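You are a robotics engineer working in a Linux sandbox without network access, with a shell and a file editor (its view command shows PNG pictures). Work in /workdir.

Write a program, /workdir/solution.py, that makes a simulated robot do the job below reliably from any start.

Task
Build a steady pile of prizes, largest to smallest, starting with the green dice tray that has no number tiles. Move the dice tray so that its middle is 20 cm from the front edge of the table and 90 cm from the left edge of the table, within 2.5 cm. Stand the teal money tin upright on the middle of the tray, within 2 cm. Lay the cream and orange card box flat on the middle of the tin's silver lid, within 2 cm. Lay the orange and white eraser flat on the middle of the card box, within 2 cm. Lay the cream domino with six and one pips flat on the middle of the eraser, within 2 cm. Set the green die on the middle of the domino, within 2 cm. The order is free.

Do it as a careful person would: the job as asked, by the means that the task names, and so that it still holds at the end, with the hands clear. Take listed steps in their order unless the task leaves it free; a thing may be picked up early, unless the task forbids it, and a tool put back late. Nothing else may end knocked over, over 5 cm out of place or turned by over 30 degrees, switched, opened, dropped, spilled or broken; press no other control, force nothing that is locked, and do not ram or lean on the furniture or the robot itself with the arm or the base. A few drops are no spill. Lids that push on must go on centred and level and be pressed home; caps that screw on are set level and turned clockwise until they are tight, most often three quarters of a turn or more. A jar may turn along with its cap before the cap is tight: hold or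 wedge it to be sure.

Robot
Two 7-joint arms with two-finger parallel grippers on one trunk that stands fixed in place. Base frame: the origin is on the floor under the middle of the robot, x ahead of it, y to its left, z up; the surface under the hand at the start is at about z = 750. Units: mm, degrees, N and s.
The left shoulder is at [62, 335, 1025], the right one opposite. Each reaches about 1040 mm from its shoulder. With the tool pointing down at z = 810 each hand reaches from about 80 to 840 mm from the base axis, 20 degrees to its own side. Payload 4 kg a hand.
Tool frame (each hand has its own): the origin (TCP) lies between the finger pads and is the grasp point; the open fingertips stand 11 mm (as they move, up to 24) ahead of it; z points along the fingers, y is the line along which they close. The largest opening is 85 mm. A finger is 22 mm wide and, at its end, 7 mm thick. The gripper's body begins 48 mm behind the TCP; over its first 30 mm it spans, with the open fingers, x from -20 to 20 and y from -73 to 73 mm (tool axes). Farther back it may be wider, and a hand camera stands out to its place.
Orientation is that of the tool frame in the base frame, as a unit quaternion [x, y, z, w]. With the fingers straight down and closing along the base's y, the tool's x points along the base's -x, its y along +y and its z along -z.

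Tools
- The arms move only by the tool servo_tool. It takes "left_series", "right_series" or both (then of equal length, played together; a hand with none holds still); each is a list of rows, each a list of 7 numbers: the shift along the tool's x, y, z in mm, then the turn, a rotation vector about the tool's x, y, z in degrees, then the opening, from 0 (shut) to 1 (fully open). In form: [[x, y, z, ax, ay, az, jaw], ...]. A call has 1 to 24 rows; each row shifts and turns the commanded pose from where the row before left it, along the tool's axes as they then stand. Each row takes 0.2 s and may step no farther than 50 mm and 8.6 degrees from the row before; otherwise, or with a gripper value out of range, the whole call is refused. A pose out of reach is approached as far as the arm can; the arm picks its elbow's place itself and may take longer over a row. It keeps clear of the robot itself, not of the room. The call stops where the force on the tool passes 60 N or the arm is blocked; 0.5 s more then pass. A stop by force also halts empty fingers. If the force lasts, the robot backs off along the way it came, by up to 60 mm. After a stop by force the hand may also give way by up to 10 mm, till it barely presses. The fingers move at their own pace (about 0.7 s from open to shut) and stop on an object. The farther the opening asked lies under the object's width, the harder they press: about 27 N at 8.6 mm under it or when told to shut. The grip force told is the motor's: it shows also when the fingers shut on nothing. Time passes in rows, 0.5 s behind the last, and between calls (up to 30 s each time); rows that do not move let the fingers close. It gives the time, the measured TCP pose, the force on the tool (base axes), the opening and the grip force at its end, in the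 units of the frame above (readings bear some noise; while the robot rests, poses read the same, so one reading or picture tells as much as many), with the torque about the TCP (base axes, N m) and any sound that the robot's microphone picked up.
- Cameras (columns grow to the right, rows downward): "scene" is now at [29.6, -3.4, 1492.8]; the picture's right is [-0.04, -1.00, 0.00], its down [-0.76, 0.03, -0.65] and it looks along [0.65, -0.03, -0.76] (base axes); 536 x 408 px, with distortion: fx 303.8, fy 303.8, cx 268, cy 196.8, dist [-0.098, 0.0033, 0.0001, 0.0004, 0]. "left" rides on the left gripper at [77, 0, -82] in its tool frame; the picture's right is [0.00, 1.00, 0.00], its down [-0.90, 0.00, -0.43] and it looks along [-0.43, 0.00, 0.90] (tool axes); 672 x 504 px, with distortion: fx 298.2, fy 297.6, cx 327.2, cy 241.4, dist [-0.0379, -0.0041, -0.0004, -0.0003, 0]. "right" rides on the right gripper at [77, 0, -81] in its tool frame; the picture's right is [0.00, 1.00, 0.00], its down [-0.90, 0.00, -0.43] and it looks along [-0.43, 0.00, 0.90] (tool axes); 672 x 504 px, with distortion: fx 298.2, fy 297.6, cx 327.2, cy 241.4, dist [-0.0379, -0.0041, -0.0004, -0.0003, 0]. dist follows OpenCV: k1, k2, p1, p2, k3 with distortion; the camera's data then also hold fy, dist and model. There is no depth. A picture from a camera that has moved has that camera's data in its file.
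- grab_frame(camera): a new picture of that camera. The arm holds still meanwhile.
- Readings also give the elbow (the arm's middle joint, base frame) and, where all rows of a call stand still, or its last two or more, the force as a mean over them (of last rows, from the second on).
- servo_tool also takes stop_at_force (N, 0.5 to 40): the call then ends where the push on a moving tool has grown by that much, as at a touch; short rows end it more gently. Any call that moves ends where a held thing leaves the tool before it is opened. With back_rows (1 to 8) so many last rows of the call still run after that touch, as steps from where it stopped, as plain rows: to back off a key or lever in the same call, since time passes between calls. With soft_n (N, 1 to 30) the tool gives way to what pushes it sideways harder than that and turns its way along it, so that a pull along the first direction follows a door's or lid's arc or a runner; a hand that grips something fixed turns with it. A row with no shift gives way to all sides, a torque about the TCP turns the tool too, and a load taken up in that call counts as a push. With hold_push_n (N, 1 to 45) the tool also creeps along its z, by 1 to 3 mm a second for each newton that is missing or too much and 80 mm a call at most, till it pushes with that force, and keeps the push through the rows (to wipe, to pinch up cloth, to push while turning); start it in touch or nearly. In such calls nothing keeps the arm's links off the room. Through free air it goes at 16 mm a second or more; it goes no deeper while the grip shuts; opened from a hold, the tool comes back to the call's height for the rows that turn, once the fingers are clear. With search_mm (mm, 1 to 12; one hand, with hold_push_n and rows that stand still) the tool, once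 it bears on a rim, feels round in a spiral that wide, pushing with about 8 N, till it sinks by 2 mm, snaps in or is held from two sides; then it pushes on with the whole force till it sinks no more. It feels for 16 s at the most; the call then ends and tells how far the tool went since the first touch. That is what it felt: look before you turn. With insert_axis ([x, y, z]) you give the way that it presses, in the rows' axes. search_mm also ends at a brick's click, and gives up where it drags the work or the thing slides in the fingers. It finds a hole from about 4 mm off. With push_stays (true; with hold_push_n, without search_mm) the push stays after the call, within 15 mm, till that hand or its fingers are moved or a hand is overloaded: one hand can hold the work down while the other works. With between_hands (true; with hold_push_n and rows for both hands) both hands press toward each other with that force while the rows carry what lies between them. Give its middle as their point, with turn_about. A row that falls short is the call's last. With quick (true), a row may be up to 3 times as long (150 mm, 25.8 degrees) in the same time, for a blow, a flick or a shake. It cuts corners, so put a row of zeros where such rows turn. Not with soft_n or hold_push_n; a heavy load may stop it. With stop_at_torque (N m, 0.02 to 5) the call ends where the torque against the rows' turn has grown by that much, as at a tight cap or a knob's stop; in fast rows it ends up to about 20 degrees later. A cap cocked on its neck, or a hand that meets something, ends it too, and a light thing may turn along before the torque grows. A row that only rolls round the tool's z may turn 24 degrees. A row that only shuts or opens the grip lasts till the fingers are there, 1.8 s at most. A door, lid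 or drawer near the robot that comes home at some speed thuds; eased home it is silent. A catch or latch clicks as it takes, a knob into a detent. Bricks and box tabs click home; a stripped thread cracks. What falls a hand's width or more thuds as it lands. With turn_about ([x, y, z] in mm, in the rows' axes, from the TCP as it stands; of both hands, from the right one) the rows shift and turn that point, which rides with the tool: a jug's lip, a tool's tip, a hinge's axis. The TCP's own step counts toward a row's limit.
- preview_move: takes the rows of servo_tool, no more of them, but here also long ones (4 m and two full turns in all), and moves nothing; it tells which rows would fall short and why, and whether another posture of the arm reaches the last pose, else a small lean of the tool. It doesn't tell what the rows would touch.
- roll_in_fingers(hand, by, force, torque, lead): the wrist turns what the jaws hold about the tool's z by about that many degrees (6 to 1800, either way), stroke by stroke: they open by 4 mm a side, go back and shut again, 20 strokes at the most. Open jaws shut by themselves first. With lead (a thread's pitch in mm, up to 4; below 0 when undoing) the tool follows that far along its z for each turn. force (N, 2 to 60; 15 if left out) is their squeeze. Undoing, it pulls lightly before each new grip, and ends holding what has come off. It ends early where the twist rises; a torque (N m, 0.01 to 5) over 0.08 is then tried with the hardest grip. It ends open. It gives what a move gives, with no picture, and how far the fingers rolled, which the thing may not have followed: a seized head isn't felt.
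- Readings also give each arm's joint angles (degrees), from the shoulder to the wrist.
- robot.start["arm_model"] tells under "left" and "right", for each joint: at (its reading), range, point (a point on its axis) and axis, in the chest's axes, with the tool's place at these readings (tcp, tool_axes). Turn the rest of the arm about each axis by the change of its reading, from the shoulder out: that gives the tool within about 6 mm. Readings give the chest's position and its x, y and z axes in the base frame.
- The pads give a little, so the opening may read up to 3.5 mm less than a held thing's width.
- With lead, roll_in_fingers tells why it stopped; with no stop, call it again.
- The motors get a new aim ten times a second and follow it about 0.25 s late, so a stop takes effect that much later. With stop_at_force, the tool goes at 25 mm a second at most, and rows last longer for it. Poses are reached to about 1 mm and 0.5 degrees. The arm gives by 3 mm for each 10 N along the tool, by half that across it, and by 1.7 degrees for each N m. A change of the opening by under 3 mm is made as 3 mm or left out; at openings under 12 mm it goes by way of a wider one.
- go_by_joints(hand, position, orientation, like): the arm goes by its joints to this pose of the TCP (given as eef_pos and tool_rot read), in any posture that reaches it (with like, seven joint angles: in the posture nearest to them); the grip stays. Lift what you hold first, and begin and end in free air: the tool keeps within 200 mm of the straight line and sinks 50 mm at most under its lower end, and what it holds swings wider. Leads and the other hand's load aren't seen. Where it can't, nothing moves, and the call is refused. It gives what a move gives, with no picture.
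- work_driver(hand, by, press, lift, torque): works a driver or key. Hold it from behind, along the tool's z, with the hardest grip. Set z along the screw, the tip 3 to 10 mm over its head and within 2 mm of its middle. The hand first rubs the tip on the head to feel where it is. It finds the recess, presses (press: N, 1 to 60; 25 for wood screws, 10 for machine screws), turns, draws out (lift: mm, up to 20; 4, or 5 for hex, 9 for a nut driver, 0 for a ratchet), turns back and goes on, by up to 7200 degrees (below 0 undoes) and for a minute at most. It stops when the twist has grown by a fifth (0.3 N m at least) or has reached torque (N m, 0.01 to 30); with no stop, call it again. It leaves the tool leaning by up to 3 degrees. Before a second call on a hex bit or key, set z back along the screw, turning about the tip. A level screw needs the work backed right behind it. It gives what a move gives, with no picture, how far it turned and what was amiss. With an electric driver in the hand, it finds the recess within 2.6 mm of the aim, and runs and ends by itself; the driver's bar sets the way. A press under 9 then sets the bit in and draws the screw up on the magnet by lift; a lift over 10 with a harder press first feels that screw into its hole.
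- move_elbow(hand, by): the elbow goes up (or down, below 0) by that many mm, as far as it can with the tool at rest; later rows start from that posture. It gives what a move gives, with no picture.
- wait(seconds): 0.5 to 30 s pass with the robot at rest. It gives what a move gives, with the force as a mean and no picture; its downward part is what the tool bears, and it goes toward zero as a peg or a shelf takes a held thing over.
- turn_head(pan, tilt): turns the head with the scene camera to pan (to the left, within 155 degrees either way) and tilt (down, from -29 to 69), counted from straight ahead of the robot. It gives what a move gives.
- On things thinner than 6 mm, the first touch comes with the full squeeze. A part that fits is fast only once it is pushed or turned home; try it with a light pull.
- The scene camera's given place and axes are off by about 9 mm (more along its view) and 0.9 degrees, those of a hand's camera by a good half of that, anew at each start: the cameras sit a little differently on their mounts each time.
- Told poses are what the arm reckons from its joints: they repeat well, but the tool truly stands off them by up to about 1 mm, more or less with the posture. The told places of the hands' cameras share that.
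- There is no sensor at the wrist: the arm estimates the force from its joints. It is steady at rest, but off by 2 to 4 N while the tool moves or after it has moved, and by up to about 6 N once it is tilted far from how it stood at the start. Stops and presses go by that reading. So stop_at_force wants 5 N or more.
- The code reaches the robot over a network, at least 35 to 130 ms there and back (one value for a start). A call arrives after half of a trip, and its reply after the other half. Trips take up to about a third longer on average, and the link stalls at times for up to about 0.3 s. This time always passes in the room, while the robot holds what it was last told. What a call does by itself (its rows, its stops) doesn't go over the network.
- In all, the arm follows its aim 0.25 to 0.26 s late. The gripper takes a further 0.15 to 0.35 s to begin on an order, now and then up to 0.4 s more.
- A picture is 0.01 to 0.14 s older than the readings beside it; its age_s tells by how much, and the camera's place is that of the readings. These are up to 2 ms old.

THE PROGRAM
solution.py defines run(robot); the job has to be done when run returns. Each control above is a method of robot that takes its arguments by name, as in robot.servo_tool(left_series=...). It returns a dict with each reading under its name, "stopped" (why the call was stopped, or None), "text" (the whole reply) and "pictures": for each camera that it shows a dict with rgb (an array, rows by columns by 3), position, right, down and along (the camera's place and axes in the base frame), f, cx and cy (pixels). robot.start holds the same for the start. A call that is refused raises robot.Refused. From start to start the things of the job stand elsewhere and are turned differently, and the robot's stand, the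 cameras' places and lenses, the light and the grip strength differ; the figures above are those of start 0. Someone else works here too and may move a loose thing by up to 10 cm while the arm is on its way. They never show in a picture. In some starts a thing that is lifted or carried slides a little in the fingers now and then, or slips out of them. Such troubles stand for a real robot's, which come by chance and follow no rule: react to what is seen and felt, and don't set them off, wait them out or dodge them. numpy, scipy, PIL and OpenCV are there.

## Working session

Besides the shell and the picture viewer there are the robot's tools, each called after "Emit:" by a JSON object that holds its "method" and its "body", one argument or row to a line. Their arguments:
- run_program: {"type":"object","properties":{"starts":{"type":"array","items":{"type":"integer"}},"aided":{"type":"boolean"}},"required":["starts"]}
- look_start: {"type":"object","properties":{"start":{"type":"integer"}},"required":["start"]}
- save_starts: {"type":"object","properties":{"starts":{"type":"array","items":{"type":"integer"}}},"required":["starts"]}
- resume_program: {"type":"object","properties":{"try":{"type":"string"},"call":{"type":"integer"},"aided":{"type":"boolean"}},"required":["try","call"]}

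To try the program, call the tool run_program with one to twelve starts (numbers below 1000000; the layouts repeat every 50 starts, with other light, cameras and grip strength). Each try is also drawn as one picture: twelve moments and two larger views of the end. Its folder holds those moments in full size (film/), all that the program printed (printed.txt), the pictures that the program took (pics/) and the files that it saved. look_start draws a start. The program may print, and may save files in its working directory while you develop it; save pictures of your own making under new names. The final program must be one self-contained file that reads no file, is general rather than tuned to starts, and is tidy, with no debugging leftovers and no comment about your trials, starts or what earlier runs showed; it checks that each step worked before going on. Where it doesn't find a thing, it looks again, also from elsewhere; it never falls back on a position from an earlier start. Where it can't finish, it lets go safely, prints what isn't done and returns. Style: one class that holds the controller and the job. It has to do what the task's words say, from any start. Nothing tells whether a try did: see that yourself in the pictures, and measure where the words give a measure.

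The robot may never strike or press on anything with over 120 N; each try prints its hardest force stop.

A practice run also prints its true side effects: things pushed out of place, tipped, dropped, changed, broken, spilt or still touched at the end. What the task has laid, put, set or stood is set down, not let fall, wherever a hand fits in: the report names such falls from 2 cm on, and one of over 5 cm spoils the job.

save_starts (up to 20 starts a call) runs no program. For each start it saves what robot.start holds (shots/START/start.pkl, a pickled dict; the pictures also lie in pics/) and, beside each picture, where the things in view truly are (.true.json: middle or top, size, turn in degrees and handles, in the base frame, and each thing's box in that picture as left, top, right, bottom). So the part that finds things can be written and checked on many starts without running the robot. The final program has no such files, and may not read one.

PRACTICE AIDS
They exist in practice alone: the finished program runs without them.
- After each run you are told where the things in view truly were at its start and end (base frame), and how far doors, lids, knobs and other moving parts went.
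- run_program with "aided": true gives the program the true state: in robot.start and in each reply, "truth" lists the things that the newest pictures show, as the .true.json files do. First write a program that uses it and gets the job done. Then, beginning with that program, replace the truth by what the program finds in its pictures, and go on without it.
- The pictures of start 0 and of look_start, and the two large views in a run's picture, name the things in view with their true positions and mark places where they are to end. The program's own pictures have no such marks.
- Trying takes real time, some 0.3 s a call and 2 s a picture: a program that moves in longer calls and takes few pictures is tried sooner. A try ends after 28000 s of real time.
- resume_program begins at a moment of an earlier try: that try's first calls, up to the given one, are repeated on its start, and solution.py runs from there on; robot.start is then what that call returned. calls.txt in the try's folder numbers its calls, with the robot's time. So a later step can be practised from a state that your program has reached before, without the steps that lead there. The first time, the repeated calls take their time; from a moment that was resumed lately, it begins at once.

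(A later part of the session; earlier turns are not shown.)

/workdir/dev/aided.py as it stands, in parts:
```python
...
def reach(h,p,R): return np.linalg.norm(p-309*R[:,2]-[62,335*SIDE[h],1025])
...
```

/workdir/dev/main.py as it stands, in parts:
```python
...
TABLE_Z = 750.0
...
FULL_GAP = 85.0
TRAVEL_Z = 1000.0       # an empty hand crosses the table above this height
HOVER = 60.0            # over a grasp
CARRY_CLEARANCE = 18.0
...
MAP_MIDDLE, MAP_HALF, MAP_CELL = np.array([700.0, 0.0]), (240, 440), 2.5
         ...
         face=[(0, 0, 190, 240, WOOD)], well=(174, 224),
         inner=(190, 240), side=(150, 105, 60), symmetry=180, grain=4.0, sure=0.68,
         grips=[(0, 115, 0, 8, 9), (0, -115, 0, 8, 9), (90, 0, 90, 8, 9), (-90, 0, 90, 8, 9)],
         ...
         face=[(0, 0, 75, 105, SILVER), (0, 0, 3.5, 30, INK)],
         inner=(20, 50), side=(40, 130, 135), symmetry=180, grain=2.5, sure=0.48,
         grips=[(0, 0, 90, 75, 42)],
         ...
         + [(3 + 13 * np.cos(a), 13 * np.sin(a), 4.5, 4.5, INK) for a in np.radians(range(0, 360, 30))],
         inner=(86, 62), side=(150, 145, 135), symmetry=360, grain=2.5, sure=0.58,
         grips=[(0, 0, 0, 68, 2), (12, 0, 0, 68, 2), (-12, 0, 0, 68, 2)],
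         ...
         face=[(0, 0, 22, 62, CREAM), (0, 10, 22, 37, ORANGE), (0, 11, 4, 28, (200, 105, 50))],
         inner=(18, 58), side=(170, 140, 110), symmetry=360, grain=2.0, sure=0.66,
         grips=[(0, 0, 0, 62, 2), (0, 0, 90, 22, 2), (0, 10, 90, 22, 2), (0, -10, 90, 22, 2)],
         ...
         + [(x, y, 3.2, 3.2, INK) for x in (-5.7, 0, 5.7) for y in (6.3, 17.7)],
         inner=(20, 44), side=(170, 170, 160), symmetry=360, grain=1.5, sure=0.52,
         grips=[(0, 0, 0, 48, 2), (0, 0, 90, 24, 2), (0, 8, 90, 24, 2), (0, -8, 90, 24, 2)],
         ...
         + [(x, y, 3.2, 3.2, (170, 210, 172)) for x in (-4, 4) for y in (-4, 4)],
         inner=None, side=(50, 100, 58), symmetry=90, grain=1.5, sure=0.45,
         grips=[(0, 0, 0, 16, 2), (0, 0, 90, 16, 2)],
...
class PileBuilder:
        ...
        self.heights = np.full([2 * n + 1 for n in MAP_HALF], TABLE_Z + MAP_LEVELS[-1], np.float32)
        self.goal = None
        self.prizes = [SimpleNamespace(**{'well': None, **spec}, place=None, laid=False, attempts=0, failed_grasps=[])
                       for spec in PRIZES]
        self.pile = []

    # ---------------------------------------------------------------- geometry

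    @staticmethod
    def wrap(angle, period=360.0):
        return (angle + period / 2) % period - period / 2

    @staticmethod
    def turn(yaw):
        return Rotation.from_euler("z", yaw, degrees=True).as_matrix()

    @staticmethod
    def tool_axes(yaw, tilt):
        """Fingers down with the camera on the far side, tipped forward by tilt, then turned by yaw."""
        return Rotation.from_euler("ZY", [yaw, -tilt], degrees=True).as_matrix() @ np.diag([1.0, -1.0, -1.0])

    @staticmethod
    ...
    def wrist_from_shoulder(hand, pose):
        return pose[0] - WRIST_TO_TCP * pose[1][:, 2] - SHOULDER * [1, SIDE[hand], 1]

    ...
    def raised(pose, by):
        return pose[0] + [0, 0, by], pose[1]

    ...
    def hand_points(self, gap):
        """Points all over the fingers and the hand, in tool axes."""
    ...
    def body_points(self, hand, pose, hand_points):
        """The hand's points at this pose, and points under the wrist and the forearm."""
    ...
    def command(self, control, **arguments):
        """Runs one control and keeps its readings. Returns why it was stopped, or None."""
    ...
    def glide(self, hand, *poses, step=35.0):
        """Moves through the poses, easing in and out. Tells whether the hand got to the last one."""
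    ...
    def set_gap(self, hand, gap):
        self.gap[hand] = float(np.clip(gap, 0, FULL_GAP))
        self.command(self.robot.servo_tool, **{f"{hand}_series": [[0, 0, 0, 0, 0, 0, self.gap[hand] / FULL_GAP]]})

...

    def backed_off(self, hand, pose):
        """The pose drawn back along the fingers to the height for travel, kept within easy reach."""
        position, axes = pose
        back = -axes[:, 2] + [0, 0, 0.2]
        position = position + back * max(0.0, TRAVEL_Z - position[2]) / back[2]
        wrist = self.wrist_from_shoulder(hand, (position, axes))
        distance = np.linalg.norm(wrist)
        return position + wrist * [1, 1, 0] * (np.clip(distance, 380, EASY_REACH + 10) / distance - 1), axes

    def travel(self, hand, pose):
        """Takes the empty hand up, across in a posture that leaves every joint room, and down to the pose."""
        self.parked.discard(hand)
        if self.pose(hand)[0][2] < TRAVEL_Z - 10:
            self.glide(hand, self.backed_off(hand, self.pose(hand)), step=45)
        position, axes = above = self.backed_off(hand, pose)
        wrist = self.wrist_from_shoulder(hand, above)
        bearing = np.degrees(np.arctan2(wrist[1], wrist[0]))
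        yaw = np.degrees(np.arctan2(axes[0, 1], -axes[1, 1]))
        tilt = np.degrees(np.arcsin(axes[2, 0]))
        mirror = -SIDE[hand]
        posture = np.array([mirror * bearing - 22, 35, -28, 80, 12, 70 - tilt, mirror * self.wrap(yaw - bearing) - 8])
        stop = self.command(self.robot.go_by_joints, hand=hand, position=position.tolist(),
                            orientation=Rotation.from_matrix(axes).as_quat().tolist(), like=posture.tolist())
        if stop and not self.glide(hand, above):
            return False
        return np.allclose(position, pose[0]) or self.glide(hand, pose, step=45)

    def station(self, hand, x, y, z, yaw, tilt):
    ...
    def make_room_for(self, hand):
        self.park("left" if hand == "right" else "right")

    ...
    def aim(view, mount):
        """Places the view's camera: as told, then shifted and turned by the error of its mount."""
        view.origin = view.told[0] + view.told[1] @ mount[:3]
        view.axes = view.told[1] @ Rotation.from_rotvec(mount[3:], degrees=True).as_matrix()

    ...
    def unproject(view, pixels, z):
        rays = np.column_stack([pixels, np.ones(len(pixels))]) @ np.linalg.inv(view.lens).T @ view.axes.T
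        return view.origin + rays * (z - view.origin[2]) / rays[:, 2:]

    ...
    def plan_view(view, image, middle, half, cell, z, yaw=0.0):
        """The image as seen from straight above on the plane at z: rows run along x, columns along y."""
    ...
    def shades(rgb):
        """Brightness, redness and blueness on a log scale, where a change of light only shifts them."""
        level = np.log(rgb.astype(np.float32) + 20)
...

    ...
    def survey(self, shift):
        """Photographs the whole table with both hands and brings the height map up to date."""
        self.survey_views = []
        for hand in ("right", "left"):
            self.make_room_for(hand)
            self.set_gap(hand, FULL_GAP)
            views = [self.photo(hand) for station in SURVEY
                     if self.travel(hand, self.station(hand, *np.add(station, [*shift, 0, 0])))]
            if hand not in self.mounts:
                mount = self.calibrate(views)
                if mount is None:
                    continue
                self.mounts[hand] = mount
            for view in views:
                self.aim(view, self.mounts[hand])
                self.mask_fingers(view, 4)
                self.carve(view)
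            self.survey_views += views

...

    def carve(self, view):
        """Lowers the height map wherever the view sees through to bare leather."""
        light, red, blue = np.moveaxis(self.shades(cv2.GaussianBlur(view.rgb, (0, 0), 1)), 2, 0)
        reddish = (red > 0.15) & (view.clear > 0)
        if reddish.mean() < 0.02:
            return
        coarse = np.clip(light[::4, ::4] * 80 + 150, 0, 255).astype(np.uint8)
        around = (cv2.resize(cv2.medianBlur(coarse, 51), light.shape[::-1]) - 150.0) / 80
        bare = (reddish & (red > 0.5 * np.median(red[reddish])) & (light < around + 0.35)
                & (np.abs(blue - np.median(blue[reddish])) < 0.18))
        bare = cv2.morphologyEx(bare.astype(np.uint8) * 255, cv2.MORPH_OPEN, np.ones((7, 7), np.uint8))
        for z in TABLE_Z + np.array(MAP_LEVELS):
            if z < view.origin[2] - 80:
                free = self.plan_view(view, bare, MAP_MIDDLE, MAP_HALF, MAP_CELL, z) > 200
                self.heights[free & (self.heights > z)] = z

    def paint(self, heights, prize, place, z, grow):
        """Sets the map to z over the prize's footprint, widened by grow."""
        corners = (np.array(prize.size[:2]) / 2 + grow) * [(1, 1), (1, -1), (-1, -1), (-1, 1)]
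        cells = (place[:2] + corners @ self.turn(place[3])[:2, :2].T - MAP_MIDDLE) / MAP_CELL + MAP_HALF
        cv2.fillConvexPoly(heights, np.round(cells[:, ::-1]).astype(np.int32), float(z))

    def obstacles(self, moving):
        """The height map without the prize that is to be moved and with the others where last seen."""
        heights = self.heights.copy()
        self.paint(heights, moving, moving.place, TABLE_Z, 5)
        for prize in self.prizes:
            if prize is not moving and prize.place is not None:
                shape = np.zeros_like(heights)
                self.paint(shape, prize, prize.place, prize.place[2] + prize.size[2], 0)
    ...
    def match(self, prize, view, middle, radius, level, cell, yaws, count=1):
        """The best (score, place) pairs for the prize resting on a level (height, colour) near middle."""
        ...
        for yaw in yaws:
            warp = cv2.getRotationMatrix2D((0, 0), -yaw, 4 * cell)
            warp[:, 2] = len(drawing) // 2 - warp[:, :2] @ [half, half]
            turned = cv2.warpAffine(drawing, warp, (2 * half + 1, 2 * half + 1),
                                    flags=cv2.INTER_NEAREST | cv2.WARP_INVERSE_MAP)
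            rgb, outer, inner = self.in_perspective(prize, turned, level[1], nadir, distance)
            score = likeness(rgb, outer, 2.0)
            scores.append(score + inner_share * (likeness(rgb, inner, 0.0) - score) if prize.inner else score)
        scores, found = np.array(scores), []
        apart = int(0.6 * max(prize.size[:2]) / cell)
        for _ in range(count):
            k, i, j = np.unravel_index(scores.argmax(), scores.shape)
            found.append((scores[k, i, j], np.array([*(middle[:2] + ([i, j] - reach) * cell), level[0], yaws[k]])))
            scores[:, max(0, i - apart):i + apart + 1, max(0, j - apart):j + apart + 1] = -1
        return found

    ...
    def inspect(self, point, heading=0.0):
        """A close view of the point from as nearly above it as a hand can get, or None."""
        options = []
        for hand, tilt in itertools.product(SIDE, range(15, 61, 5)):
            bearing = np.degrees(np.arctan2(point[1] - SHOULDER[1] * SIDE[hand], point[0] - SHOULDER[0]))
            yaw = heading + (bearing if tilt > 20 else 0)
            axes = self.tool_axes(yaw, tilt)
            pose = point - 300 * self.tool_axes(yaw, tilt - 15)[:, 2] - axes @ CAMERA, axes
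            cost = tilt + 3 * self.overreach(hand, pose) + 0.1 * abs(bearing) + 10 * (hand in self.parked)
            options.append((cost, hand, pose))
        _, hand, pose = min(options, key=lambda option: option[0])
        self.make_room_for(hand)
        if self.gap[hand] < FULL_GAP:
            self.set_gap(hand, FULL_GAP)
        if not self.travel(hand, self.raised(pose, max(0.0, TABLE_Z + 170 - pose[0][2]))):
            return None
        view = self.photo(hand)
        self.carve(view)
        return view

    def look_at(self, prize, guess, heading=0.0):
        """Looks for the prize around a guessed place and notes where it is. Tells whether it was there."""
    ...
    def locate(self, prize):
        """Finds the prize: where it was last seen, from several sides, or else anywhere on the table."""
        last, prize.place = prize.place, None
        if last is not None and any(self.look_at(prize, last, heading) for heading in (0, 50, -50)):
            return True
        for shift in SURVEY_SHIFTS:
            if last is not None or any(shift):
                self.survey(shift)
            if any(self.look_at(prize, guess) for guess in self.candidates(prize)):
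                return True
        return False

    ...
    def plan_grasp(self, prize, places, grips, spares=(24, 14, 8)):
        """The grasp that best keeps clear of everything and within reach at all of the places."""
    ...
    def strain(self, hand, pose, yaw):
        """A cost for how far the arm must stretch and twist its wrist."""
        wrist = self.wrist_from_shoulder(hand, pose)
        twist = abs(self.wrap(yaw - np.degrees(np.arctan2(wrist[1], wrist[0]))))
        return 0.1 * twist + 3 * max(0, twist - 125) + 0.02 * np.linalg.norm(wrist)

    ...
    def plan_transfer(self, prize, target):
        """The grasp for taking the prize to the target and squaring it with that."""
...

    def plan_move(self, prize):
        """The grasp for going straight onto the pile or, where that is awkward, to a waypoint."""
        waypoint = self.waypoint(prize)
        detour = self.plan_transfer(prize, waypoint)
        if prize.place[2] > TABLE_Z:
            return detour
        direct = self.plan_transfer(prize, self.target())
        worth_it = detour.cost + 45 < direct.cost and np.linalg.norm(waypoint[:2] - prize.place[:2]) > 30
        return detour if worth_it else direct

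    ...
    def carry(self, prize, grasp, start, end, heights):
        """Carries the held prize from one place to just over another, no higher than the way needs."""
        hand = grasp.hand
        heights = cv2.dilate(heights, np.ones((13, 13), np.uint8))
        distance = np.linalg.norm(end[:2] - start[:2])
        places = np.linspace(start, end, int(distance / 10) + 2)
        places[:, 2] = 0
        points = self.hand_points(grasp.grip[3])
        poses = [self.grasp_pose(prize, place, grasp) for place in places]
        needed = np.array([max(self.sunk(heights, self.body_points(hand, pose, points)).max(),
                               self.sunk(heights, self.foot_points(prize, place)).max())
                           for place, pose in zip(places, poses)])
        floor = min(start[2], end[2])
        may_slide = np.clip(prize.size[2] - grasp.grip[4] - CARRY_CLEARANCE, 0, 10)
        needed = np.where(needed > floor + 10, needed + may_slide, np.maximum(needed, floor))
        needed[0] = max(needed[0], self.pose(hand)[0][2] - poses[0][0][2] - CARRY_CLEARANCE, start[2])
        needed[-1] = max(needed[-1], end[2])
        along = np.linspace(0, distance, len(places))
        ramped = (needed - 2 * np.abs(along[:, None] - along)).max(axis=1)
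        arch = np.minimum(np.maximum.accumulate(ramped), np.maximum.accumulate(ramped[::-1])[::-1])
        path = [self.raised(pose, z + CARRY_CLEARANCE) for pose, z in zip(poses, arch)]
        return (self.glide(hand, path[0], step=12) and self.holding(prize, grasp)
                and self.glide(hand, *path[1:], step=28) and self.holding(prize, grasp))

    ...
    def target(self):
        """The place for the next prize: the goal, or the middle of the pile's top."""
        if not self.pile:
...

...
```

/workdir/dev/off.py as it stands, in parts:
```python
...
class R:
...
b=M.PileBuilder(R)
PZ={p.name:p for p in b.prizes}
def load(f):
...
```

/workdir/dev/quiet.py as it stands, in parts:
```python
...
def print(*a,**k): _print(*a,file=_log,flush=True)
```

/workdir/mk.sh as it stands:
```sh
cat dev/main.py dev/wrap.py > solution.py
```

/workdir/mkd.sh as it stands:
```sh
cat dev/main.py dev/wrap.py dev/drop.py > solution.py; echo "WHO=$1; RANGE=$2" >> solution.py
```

View /workdir/v/m1.png

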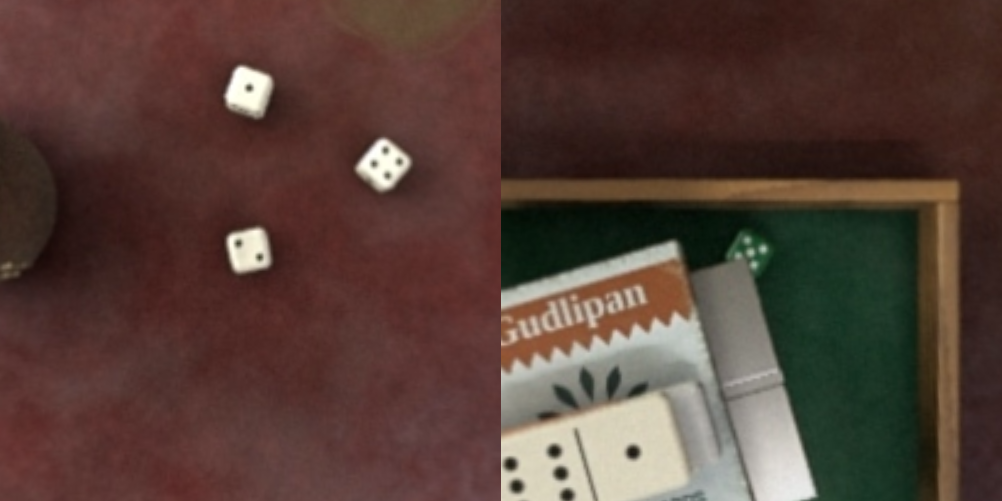

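```bash
cd /workdir && cat t11.py | head -40; cat t12.py | head -40; cat > t24.py <<'E'
import sys,re; sys.path.insert(0,'dev')
from off import *
import collections
D=collections.defaultdict(list)
def tint(prize,view,place):
    half=np.array(prize.size[:2])*0.4
    n=(half/ (min(half)/8)).astype(int); cell=min(half)/8
    im=b.plan_view(view,view.rgb,place,n,cell,place[2]+prize.size[2],place[3])
    cl=b.plan_view(view,view.clear,place,n,cell,place[2]+prize.size[2],place[3])>250
    if cl.mean()<0.3: return None
    return np.median(b.shades(im)[cl],axis=0)
for r in sorted(glob.glob('runs/01[4-9]*')+glob.glob('runs/020*')):
    for l in open(r+'/log.txt'):
        m=re.match(r'spot (.*) v (\d+) \[(.*?)\] \[.*err \[(.*?)\]',l)
        if not m or m[1]=='dice tray': continue
        err=np.array(m[4].split(),float)
        v=load(f'{r}/v{int(m[2]):03d}.pkl'); t=tint(PZ[m[1]],v,np.array(m[3].split(),float))
        if t is None: continue
        if np.abs(err[:2]).max()>12: print('FALSE',r,l[:40],np.round(t,2).tolist()); continue
        D[m[1]].append(t)
np.set_printoptions(precision=2)
for k,a in D.items(): a=np.array(a); print(k,len(a),'\n',np.percentile(a,[0,2,50,98,100],axis=0).T)
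E
timeout 500 python3 t24.py
```

```text
import sys,re; sys.path.insert(0,'dev')
from off import *
name=sys.argv[1]
for a in sys.argv[2:]: exec(a,{'p':PZ[name],'M':M})
def job(a):
    r,n=a; v=load(f'{r}/v{n:03d}.pkl'); setpile(v); p=PZ[name]
    t=v.T.get({'money tin':'money tin lid'}.get(name,name))
    if not t: return None
    c=np.array(t['centre']); zt=c[2]-(85 if name=='money tin' else p.size[2]/2)
    lv=min(b.levels(),key=lambda l:abs(l[0]-zt))
    if abs(lv[0]-zt)>3: return None
    (s0,pl),=b.match(p,v,c+OFF,110,lv,p.grain,np.arange(0,p.symmetry,10))
    (s,pl),=b.match(p,v,pl,4*p.grain,lv,p.grain/3,pl[3]+np.arange(-8,8.1,1))
    ob=np.degrees(np.arctan2(np.linalg.norm(v.origin[:2]-c[:2]),v.origin[2]-c[2]))
    return r[5:],n,lv[0],v.origin[2]-lv[0]-p.size[2],s,*(pl[:2]-c[:2]),b.wrap(pl[3]-t['yaw']-90,min(180,p.symmetry))
OFF=np.array([10,-10,0])
J=[(r,int(m)) for r in sorted(glob.glob('runs/009*')+glob.glob('runs/01[03-9]*')) for m in re.findall(f'spot {name} v (\\d+)',open(r+'/log.txt').read()) if int(m)<(17 if '013' in r else 56)]
O=[o for o in map(job,J) if o]
A=np.array([o[2:] for o in O])
print(name,sys.argv[2:])
for nm,m in (('table',A[:,0]==750),('pile',A[:,0]>750)):
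  for lo,hi in ((220,999),(130,220),(95,130),(0,95)):
    B=A[m&(A[:,1]>lo)&(A[:,1]<=hi)]
    if len(B): print(' ',nm,lo,len(B),'score %.2f min %.2f'%(B[:,2].mean(),B[:,2].min()),'err',B[:,3:].mean(0),'max',np.abs(B[:,3:]).max(0))
import sys,re; sys.path.insert(0,'dev')
from off import *
from multiprocessing import Pool
name=sys.argv[1]
for a in sys.argv[2:]: exec(a,{'p':PZ[name],'M':M})
def job(f):
    v=load(f); setpile(v); p=PZ[name]
    if v.mount is None and not v.pile: 
        pass
    t=v.T.get({'money tin':'money tin lid'}.get(name,name))
    out=[]
    if p in b.pile: return out
    for lv in b.levels():
        mid=b.unproject(v,[v.lens[:2,2]-[0,40]],750)[0] if lv[0]==750 else b.pile[0].place
        if np.linalg.norm(mid[:2]-v.origin[:2])>400: continue
        for s0,pl in b.match(p,v,mid,200 if lv[0]==750 else 120,lv,p.grain,np.arange(0,p.symmetry,10),count=2):
            (s,pl),=b.match(p,v,pl,4*p.grain,lv,p.grain/3,pl[3]+np.arange(-8,8.1,2))
            if lv!=b.level_under(pl): continue
            if t and np.linalg.norm(pl[:2]-t['centre'][:2])<25: continue
            out.append((round(float(s),2),f[9:],pl))
    return out
J=[f for r in sorted(glob.glob('runs/009*')+glob.glob('runs/010*')) for f in sorted(glob.glob(r+'/v0[0-4]*.pkl'))[::9]]

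O=sorted([o for x in map(job,J) for o in x],key=lambda o:-o[0])
for o in O[:6]: print(o)
FALSE runs/017_start217 spot eraser v 66 [615.7  -2.5 756.  277. [0.03999999910593033, 0.5299999713897705, -0.5]Traceback (most recent call last):
  File "/workdir/t24.py", line 13, in <module>
    for l in open(r+'/log.txt'):
             ~~~~^^^^^^^^^^^^^^
FileNotFoundError: [Errno 2] No such file or directory: 'runs/018_start173/log.txt'
```

```bash
cd /workdir && sed -i "s#glob.glob('runs/01\[4-9\]\*')#glob.glob('runs/01[4-79]*')#" t24.py && timeout 550 python3 t24.py
```

```text
FALSE runs/017_start217 spot eraser v 66 [615.7  -2.5 756.  277. [0.03999999910593033, 0.5299999713897705, -0.5]Traceback (most recent call last):
  File "/workdir/t24.py", line 13, in <module>
    for l in open(r+'/log.txt'):
             ~~~~^^^^^^^^^^^^^^
FileNotFoundError: [Errno 2] No such file or directory: 'runs/019_start173/log.txt'
```

```bash
cd /workdir && sed -i "s#glob.glob('runs/01\[4-79\]\*')#glob.glob('runs/01[4-7]*')#" t24.py && timeout 550 python3 t24.py
```

```text
FALSE runs/017_start217 spot eraser v 66 [615.7  -2.5 756.  277. [0.03999999910593033, 0.5299999713897705, -0.5]
FALSE runs/020_start220 spot green die v 78 [599.  750.7 750.    [0.800000011920929, 0.019999999552965164, -0.09000000357627869]
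FALSE runs/020_start220 spot domino v 100 [535.8  26.  866.  189 [0.4699999988079071, 0.05000000074505806, -0.15000000596046448]
money tin 161 
 [[-0.25 -0.2   0.21  0.57  0.74]
 [-0.02 -0.01  0.04  0.09  0.11]
 [-0.21 -0.2  -0.12 -0.05 -0.04]]
card box 216 
 [[ 0.21  0.35  0.78  0.91  0.91]
 [-0.07 -0.05 -0.01  0.03  0.04]
 [-0.1  -0.09 -0.04 -0.01  0.  ]]
eraser 302 
 [[-0.5  -0.27  0.26  0.53  0.6 ]
 [ 0.23  0.32  0.51  0.62  0.64]
 [-0.93 -0.87 -0.62 -0.26 -0.15]]
domino 231 
 [[ 0.18  0.33  0.78  0.91  0.91]
 [-0.07 -0.06  0.03  0.09  0.12]
 [-0.18 -0.17 -0.11 -0.    0.01]]
green die 135 
 [[-1.02 -0.74  0.13  0.46  0.49]
 [-0.54 -0.5  -0.34 -0.17 -0.14]
 [-0.41 -0.4  -0.27 -0.11 -0.04]]
```

```bash
cd /workdir && grep -c '' runs/01[0-6]*/printed.txt | wc -l; grep 'transfer .* False' runs/01[0-6]*/log.txt | cut -c1-80; grep -h 'pick .* False' runs/01[4-6]*/log.txt | sort | uniq -c; cat slips.py | head -30
```

```text
46
runs/010_start16/log.txt:transfer card box False
runs/010_start22/log.txt:transfer green die False
runs/010_start22/log.txt:transfer green die False
runs/010_start22/log.txt:transfer green die False
runs/015_start108/log.txt:transfer eraser False
runs/015_start16/log.txt:transfer dice tray False
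runs/016_start151/log.txt:transfer eraser False
runs/016_start164/log.txt:transfer eraser False
runs/016_start165/log.txt:transfer card box False
runs/016_start169/log.txt:transfer domino False
      1 pick dice tray False
      2 pick eraser False
import sys,glob,pickle,numpy as np
from scipy.spatial.transform import Rotation as Rot
for run in sys.argv[1:]:
    F={}
    for p in sorted(glob.glob(run+'/f*.pkl')):
        d=pickle.load(open(p,'rb')); F.setdefault(p.split('/')[-1][:-4].split('_',2)[2],d)
    out=[]
    for name,a,b in [('dice tray','traylift','trayheld'),('money tin','tinlift','tinheld')]+[(n,n+'_grip',n+'_held') for n in('card box','eraser','domino','green die')]:
        v=[]
        for k in (a,b):
            if k not in F: continue
            d=F[k];h=d['cam']; t=[t for t in d['truth'] if t['name']==name and 'centre' in t]
            if t: v.append((Rot.from_quat(d[h+'_tool_rot']).as_matrix().T@(np.array(t[0]['centre'])-d[h+'_eef_pos']),t[0]['tilt']))
        out.append(f"{name[:6]} {np.round(v[1][0]-v[0][0]).astype(int)} {v[1][1]}" if len(v)==2 else name[:6]+' ?')
    print(run[5:],*out,sep=' | ')
```

```bash
cd /workdir && cp dev/main.py dev/main_v3.py && python3 - <<'E'
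s=open('dev/main.py').read()
def rep(a,b,n=1):
    global s
    assert s.count(a)==n,(a,s.count(a))
    s=s.replace(a,b)
rep('''TRAVEL_Z = 1000.0       # an empty hand crosses the table above this height
''','''TRAVEL_Z = (1000.0, 1060.0)     # an empty hand crosses the table this high: at least, and past tall things
''')
rep('''    def backed_off(self, hand, pose):
        """The pose drawn back along the fingers to the height for travel, kept within easy reach."""
        position, axes = pose
        back = -axes[:, 2] + [0, 0, 0.2]
        position = position + back * max(0.0, TRAVEL_Z - position[2]) / back[2]
''','''    def backed_off(self, hand, pose, z):
        """The pose drawn back along the fingers up to z, kept within easy reach."""
        position, axes = pose
        back = -axes[:, 2] + [0, 0, 0.2]
        position = position + back * max(0.0, z - position[2]) / back[2]
''')
rep('''    def travel(self, hand, pose):
        """Takes the empty hand up, across in a posture that leaves every joint room, and down to the pose."""
        self.parked.discard(hand)
        if self.pose(hand)[0][2] < TRAVEL_Z - 10:
            self.glide(hand, self.backed_off(hand, self.pose(hand)), step=45)
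        position, axes = above = self.backed_off(hand, pose)
        wrist''','''    def way_up(self, hand, pose, z, heights):
        """The pose, raised until the open hand can back off from it to z untouched, and the pose there."""
        points = self.hand_points(FULL_GAP)
        while True:
            above = self.backed_off(hand, pose, z)
            swept = [self.body_points(hand, (spot, pose[1]), points) for spot in np.linspace(pose[0], above[0], 10)]
            if pose[0][2] >= z or self.sunk(heights, np.vstack(swept)).max() < -15:
                return pose, above
            pose = self.raised(pose, 10)

    def travel(self, hand, pose):
        """Takes the empty hand up, opens it, and takes it across and down to the pose or as low as is clear."""
        self.parked.discard(hand)
        heights = cv2.dilate(self.obstacles(), np.ones((9, 9), np.uint8))
        lane = cv2.line(np.zeros_like(heights), *self.cells(np.array([self.pose(hand)[0], pose[0]]))[:, ::-1].tolist(),
                        1, int(400 / MAP_CELL))
        z = np.clip((heights * lane).max() + 75, *TRAVEL_Z)
        if self.pose(hand)[0][2] < z - 10:
            self.glide(hand, *self.way_up(hand, self.pose(hand), z, heights), step=45)
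        if self.gap[hand] < FULL_GAP:
            self.set_gap(hand, FULL_GAP)
        pose, above = self.way_up(hand, pose, z, heights)
        if not (self.swing(hand, above) or self.glide(hand, above)):
            return False
        return np.allclose(above[0], pose[0]) or self.glide(hand, pose, step=45)

    def swing(self, hand, pose):
        """Goes to the pose by the joints, in a posture that leaves each of them room. Tells whether it did."""
        position, axes = pose
        wrist''')
rep('''        wrist = self.wrist_from_shoulder(hand, above)
''','''        wrist = self.wrist_from_shoulder(hand, pose)
''')
rep('''        stop = self.command(self.robot.go_by_joints, hand=hand, position=position.tolist(),
                            orientation=Rotation.from_matrix(axes).as_quat().tolist(), like=posture.tolist())
        if stop and not self.glide(hand, above):
            return False
        return np.allclose(position, pose[0]) or self.glide(hand, pose, step=45)
''','''        return not self.command(self.robot.go_by_joints, hand=hand, position=position.tolist(),
                                orientation=Rotation.from_matrix(axes).as_quat().tolist(), like=posture.tolist())
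''')
rep('''            self.make_room_for(hand)
            self.set_gap(hand, FULL_GAP)
            views =''','''            self.make_room_for(hand)
            views =''')
rep('''        if self.gap[hand] < FULL_GAP:
            self.set_gap(hand, FULL_GAP)
        if not self.travel(hand, self.raised(pose, max(0.0''','''        if not self.travel(hand, self.raised(pose, max(0.0''')
rep('''        self.make_room_for(hand)
        self.set_gap(hand, FULL_GAP)
''','''        self.make_room_for(hand)
''',2)
rep('''    def carve(self, view):''','''    @staticmethod
    def cells(points):
        return np.round((points[:, :2] - MAP_MIDDLE) / MAP_CELL + MAP_HALF).astype(np.int32)

    def carve(self, view):''')
rep('''        cells = (place[:2] + corners @ self.turn(place[3])[:2, :2].T - MAP_MIDDLE) / MAP_CELL + MAP_HALF
        cv2.fillConvexPoly(heights, np.round(cells[:, ::-1]).astype(np.int32), float(z))

    def obstacles(self, moving):
        """The height map without the prize that is to be moved and with the others where last seen."""
        heights = self.heights.copy()
        self.paint(heights, moving, moving.place, TABLE_Z, 5)
        for prize in self.prizes:
            if prize is not moving and prize.place is not None:
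''','''        cells = self.cells(place[:2] + corners @ self.turn(place[3])[:2, :2].T)
        cv2.fillConvexPoly(heights, cells[:, ::-1].copy(), float(z))

    def obstacles(self, moving=None):
        """The height map with the prizes where last seen, but for the one that is to be moved."""
        heights = self.heights.copy()
        known = [prize for prize in self.prizes if prize.place is not None]
        for prize in known:
            self.paint(heights, prize, prize.place, TABLE_Z, 5)
        for prize in known:
            if prize is not moving:
''')
rep('''    @staticmethod
    def sunk(heights, points):
        """How deep each point lies in the height map; below zero it is clear."""
        cells = np.round((points[:, :2] - MAP_MIDDLE) / MAP_CELL + MAP_HALF).astype(int)
        return heights[tuple(np.clip(cells, 0, np.array(heights.shape) - 1).T)] - points[:, 2]
''','''    def sunk(self, heights, points):
        """How deep each point lies in the height map; below zero it is clear."""
        return heights[tuple(np.clip(self.cells(points), 0, np.array(heights.shape) - 1).T)] - points[:, 2]
''')
rep('''        last, prize.place = prize.place, None
        if last is not None and any(self.look_at(prize, last, heading) for heading in (0, 50, -50)):
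            return True
''','''        last = prize.place
        if last is not None and any(self.look_at(prize, last, heading) for heading in (0, 50, -50)):
            return True
        prize.place = None
''')
rep('''        detour = self.plan_transfer(prize, waypoint)
''','''        detour = self.plan_transfer(prize, waypoint)
        if detour.risk > 0:
            turned = [self.plan_grasp(prize, [prize.place, detour.target + [0, 0, 0, turn]], prize.grips)
                      for turn in (-90, 90, 180)]
            detour = min(detour, *turned, key=lambda grasp: grasp.cost + 20 * (grasp is not detour))
''')
rep('''        heights = cv2.dilate(heights, np.ones((13, 13), np.uint8))
''','''        heights = cv2.dilate(heights, np.ones((13, 13), np.uint8))
        if self.pile:
            over_tray = np.zeros_like(heights)
            self.paint(over_tray, self.pile[0], self.pile[0].place, self.target()[2], -10)
            heights = np.maximum(heights, over_tray)
''')
# colour veto
rep('''        scores, found = np.array(scores), []
''','''        scores, found = np.array(scores) * self.right_hue(prize, picture, clear, cell)[half:-half, half:-half], []
''')
rep('''    @staticmethod
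    def correlate(''','''    def right_hue(self, prize, picture, clear, cell):
        """Where in a plan view the middle of the prize's face could lie, going by its colour."""
        patch = (int(0.7 * min(prize.size[:2]) / cell) | 1,) * 2
        share = cv2.blur(clear.astype(np.float32), patch)
        redness = cv2.blur(self.shades(picture)[..., 1] * clear, patch) / np.maximum(share, 1e-3)
        return (share < 0.3) | ((prize.redness[0] < redness) & (redness < prize.redness[1]))

    @staticmethod
    def correlate(''')
rep('grain=4.0, sure=0.68,','grain=4.0, sure=0.68, redness=(-2, 0.3),')
rep('grain=2.5, sure=0.48,','grain=2.5, sure=0.48, redness=(-0.2, 0.25),')
rep('grain=2.5, sure=0.58,','grain=2.5, sure=0.58, redness=(-0.2, 0.25),')
rep('grain=2.0, sure=0.66,','grain=2.0, sure=0.66, redness=(0.15, 2),')
rep('grain=1.5, sure=0.52,','grain=1.5, sure=0.52, redness=(-0.2, 0.25),')
rep('grain=1.5, sure=0.45,','grain=1.5, sure=0.45, redness=(-2, -0.1),')
open('dev/main.py','w').write(s)
E
cat > t24.py <<'E'
import sys,re; sys.path.insert(0,'dev')
from off import *
import collections
D=collections.defaultdict(list)
def tint(prize,view,place):
    cell=prize.grain; n=int(0.7*min(prize.size[:2])/cell)//2
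    z=place[2]+prize.size[2]; blur=max(0.3,0.4*cell*view.lens[0,0]/max(view.origin[2]-z,50))
    im=b.plan_view(view,cv2.GaussianBlur(view.rgb,(0,0),blur),place,(n,n),cell,z)
    cl=b.plan_view(view,view.clear,place,(n,n),cell,z)>250
    if cl.mean()<0.3: return None
    return b.shades(im)[...,1][cl].mean()
for r in sorted(glob.glob('runs/01[4-7]*')+glob.glob('runs/020*')):
    first={}
    for l in open(r+'/log.txt'):
        m=re.match(r'spot (.*) v (\d+) \[(.*?)\] \[.*err \[(.*?)\]',l)
        if not m: continue
        err=np.array(m[4].split(),float)
        if np.abs(err[:2]).max()>12: continue
        pl=np.array(m[3].split(),float); v=load(f'{r}/v{int(m[2]):03d}.pkl'); t=tint(PZ[m[1]],v,pl)
        first.setdefault(m[1],pl)
        if t is not None: D[m[1]].append((t,r[5:],m[2]))
    if '016' in r or '014' in r:
      for n in range(1,13):
        v=load(f'{r}/v{n:03d}.pkl'); 
        mt=re.search(r'mount '+v.hand+r' \[(.*?)\]',open(r+'/log.txt').read()); b.aim(v,np.array(mt[1].split(),float))
        for k,pl in first.items():
            if np.linalg.norm(pl[:2]-b.unproject(v,[v.lens[:2,2]-[0,40]],750)[0][:2])<220:
                t=tint(PZ[k],v,pl)
                if t is not None: D[k+' survey'].append((t,r[5:],n))
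np.set_printoptions(precision=2)
for k,a in sorted(D.items()): a.sort(); print(k,len(a),np.percentile([x[0] for x in a],[0,2,10,50,90,98,100]),a[0][1:],a[-1][1:])
E
timeout 550 python3 t24.py
```

```text
card box 216 [-0.07 -0.06 -0.05 -0.02  0.02  0.03  0.03] ('015_start112', '26') ('016_start150', '24')
card box survey 18 [-0.04 -0.04 -0.03 -0.01  0.03  0.03  0.03] ('016_start169', 4) ('016_start150', 5)
dice tray 191 [-0.59 -0.52 -0.5  -0.35 -0.05  0.    0.04] ('016_start169', '13') ('020_start223', '41')
dice tray survey 22 [-0.58 -0.57 -0.51 -0.48 -0.44 -0.43 -0.42] ('016_start169', 11) ('016_start152', 11)
domino 231 [-0.08 -0.06  0.    0.03  0.06  0.09  0.12] ('016_start169', '37') ('016_start152', '41')
domino survey 18 [-0.07 -0.05 -0.01  0.01  0.03  0.04  0.05] ('016_start169', 10) ('016_start168', 10)
eraser 302 [0.27 0.35 0.41 0.53 0.61 0.63 0.67] ('016_start173', '29') ('016_start150', '31')
eraser survey 22 [0.15 0.21 0.35 0.49 0.55 0.62 0.64] ('016_start173', 10) ('016_start150', 4)
green die 135 [-0.46 -0.44 -0.4  -0.33 -0.22 -0.14 -0.1 ] ('015_start112', '39') ('020_start220', '53')
green die survey 22 [-0.43 -0.42 -0.37 -0.33 -0.24 -0.2  -0.19] ('016_start171', 10) ('016_start159', 3)
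money tin 161 [-0.03 -0.02  0.01  0.04  0.07  0.09  0.11] ('015_start107', '19') ('016_start150', '21')
money tin survey 21 [0.   0.   0.   0.03 0.06 0.08 0.08] ('016_start164', 6) ('016_start159', 5)
```

```bash
cd /workdir && sh mk.sh && python3 -c "import solution" && rm -f log.txt
```

```text
(no output)
```

Emit:
{"method": "run_program", "body": {
  "starts": [223,216],
  "aided": true
}}

```text
start 223: the program ran to its end; ended at 452 s after 232 calls; force stops 0; side effects: none; picture: runs/021_start223/film.png
truly, at the start (base frame, mm): dice tray middle [564.0, 297.0, 769.0], turned -90.0 degrees; table front top [465.0, 0.0, 750.0], turned -90.0 degrees; money tin middle [352.0, -301.0, 793.0], turned -90.0 degrees; dice tray top [564.0, 297.0, 756.0], turned -92.0 degrees; card box middle [594.0, -178.0, 760.0], turned -90.0 degrees; money tin lid middle [352.0, -301.0, 835.0], turned -90.0 degrees; eraser middle [741.0, 19.0, 756.0], turned -90.0 degrees; domino middle [872.0, 116.0, 754.0], turned -90.0 degrees; green die middle [730.0, -156.0, 758.0], turned 88.0 degrees; card box tongue middle [543.0, -178.0, 769.0], turned to -7.1 degrees (shut 0.0, open 95.0); card box flap middle [542.0, -178.0, 758.0], turned to 38.8 degrees (shut 0.0, open 90.0); card box left tab middle [548.0, -150.0, 760.0], turned to 80.0 degrees (shut 90.0, open 95.0); folded card leaf middle [801.0, 153.0, 764.0], turned to 0.6 degrees (shut -50.0, open 120.0); pen cap middle [800.0, 124.0, 756.0], turned 77.0 degrees; black sketch pen middle [809.0, 181.0, 755.0], turned 77.0 degrees; folded card middle [808.0, 151.0, 750.0], turned -104.0 degrees
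truly, at the end (base frame, mm): dice tray middle [516.0, -1.0, 769.0], turned -90.0 degrees; table front top [465.0, 0.0, 750.0], turned -90.0 degrees; money tin middle [515.0, -1.0, 799.0], turned -90.0 degrees; dice tray top [516.0, -1.0, 756.0], turned -92.0 degrees; card box middle [514.0, -2.0, 857.0], turned -90.0 degrees; money tin lid middle [515.0, -1.0, 841.0], turned -90.0 degrees; eraser middle [515.0, -2.0, 872.0], turned -90.0 degrees; domino middle [515.0, -4.0, 882.0], turned -89.0 degrees; green die middle [514.0, -3.0, 894.0], turned 91.0 degrees; dice tower middle [530.0, -660.0, 865.0], turned -90.0 degrees; white die middle [635.0, 645.0, 758.0], turned -40.0 degrees
truly, parts that move: card box tongue turns from 0 (shut) to 95 (open) degrees: -7.1 at the start, -7.1 to -6.2 on the way, -6.2 at the end; card box flap turns from 0 (shut) to 90 (open) degrees: 38.8 at the start, 38.8 to 39.1 on the way, 39.1 at the end; card box left tab turns from 90 (shut) to 95 (open) degrees: 80 at the start, 80 to 80 on the way, 80 at the end; folded card leaf turns from -50 (shut) to 120 (open) degrees: 0.6 at the start, 0.6 to 0.6 on the way, 0.6 at the end; card box right tab turns from 90 (shut) to 95 (open) degrees: 80 at the start, 80 to 80 on the way, 80 at the end; dice cage turns from 0 (shut) to 180 (open) degrees: 0 at the start, 0 to 0 on the way, 0 at the end; number nine tile turns from 0 (shut) to 118 (open) degrees: -0 at the start, -0 to -0 on the way, -0 at the end; number eight tile turns from 0 (shut) to 118 (open) degrees: -0 at the start, -0 to -0 on the way, -0 at the end
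The pile is built.
pickfail dice tray

start 216: the program ran to its end; ended at 766 s after 327 calls; force stops 0; side effects: none; picture: runs/021_start216/film.png
truly, at the start (base frame, mm): dice tray middle [541.0, 231.0, 769.0], turned -90.0 degrees; table front top [465.0, 50.0, 750.0], turned -90.0 degrees; money tin middle [418.0, -332.0, 793.0], turned -90.0 degrees; dice tray top [541.0, 231.0, 756.0], turned -92.0 degrees; card box middle [873.0, -254.0, 760.0], turned -90.0 degrees; money tin lid middle [418.0, -332.0, 835.0], turned -90.0 degrees; eraser middle [945.0, 154.0, 756.0], turned -90.0 degrees; domino middle [721.0, 154.0, 754.0], turned -90.0 degrees; green die middle [656.0, -172.0, 758.0], turned -141.0 degrees; folded card leaf middle [801.0, 203.0, 764.0], turned to 0.6 degrees (shut -50.0, open 120.0); pen cap middle [800.0, 174.0, 756.0], turned 77.0 degrees; black sketch pen middle [809.0, 231.0, 755.0], turned 77.0 degrees; folded card middle [808.0, 201.0, 750.0], turned -104.0 degrees; blue die middle [811.0, 77.0, 759.0], turned -83.0 degrees; blue die middle [812.0, 58.0, 759.0], turned -86.0 degrees; card box tongue middle [822.0, -254.0, 769.0], turned to -7.1 degrees (shut 0.0, open 95.0)
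truly, at the end (base frame, mm): dice tray middle [519.0, 47.0, 769.0], turned -90.0 degrees; table front top [465.0, 50.0, 750.0], turned -90.0 degrees; money tin middle [520.0, 49.0, 799.0], turned -90.0 degrees; dice tray top [519.0, 47.0, 756.0], turned -92.0 degrees; card box middle [520.0, 47.0, 857.0], turned -90.0 degrees; money tin lid middle [520.0, 49.0, 841.0], turned -90.0 degrees; eraser middle [522.0, 47.0, 872.0], turned -90.0 degrees; domino middle [523.0, 46.0, 882.0], turned -90.0 degrees; green die middle [523.0, 48.0, 894.0], turned -179.0 degrees; dice tower middle [530.0, -610.0, 865.0], turned -90.0 degrees
truly, parts that move: folded card leaf turns from -50 (shut) to 120 (open) degrees: 0.6 at the start, 0.6 to 0.6 on the way, 0.6 at the end; card box tongue turns from 0 (shut) to 95 (open) degrees: -7.1 at the start, -7.1 to -6.1 on the way, -6.1 at the end; card box flap turns from 0 (shut) to 90 (open) degrees: 38.8 at the start, 38.8 to 39.2 on the way, 39.2 at the end; card box left tab turns from 90 (shut) to 95 (open) degrees: 80 at the start, 80 to 80 on the way, 80 at the end; dice cage turns from 0 (shut) to 180 (open) degrees: 0 at the start, 0 to 0 on the way, 0 at the end; number nine tile turns from 0 (shut) to 118 (open) degrees: -0 at the start, -0 to -0 on the way, -0 at the end; number eight tile turns from 0 (shut) to 118 (open) degrees: -0 at the start, -0 to -0 on the way, -0 at the end; dice drawer slides from 0 (shut) to 300 (open) mm: 0 at the start, 0 to 0 on the way, 0 at the end
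The pile is built.
slide eraser; slide eraser; slide eraser; slide eraser; slide eraser; slide eraser
```

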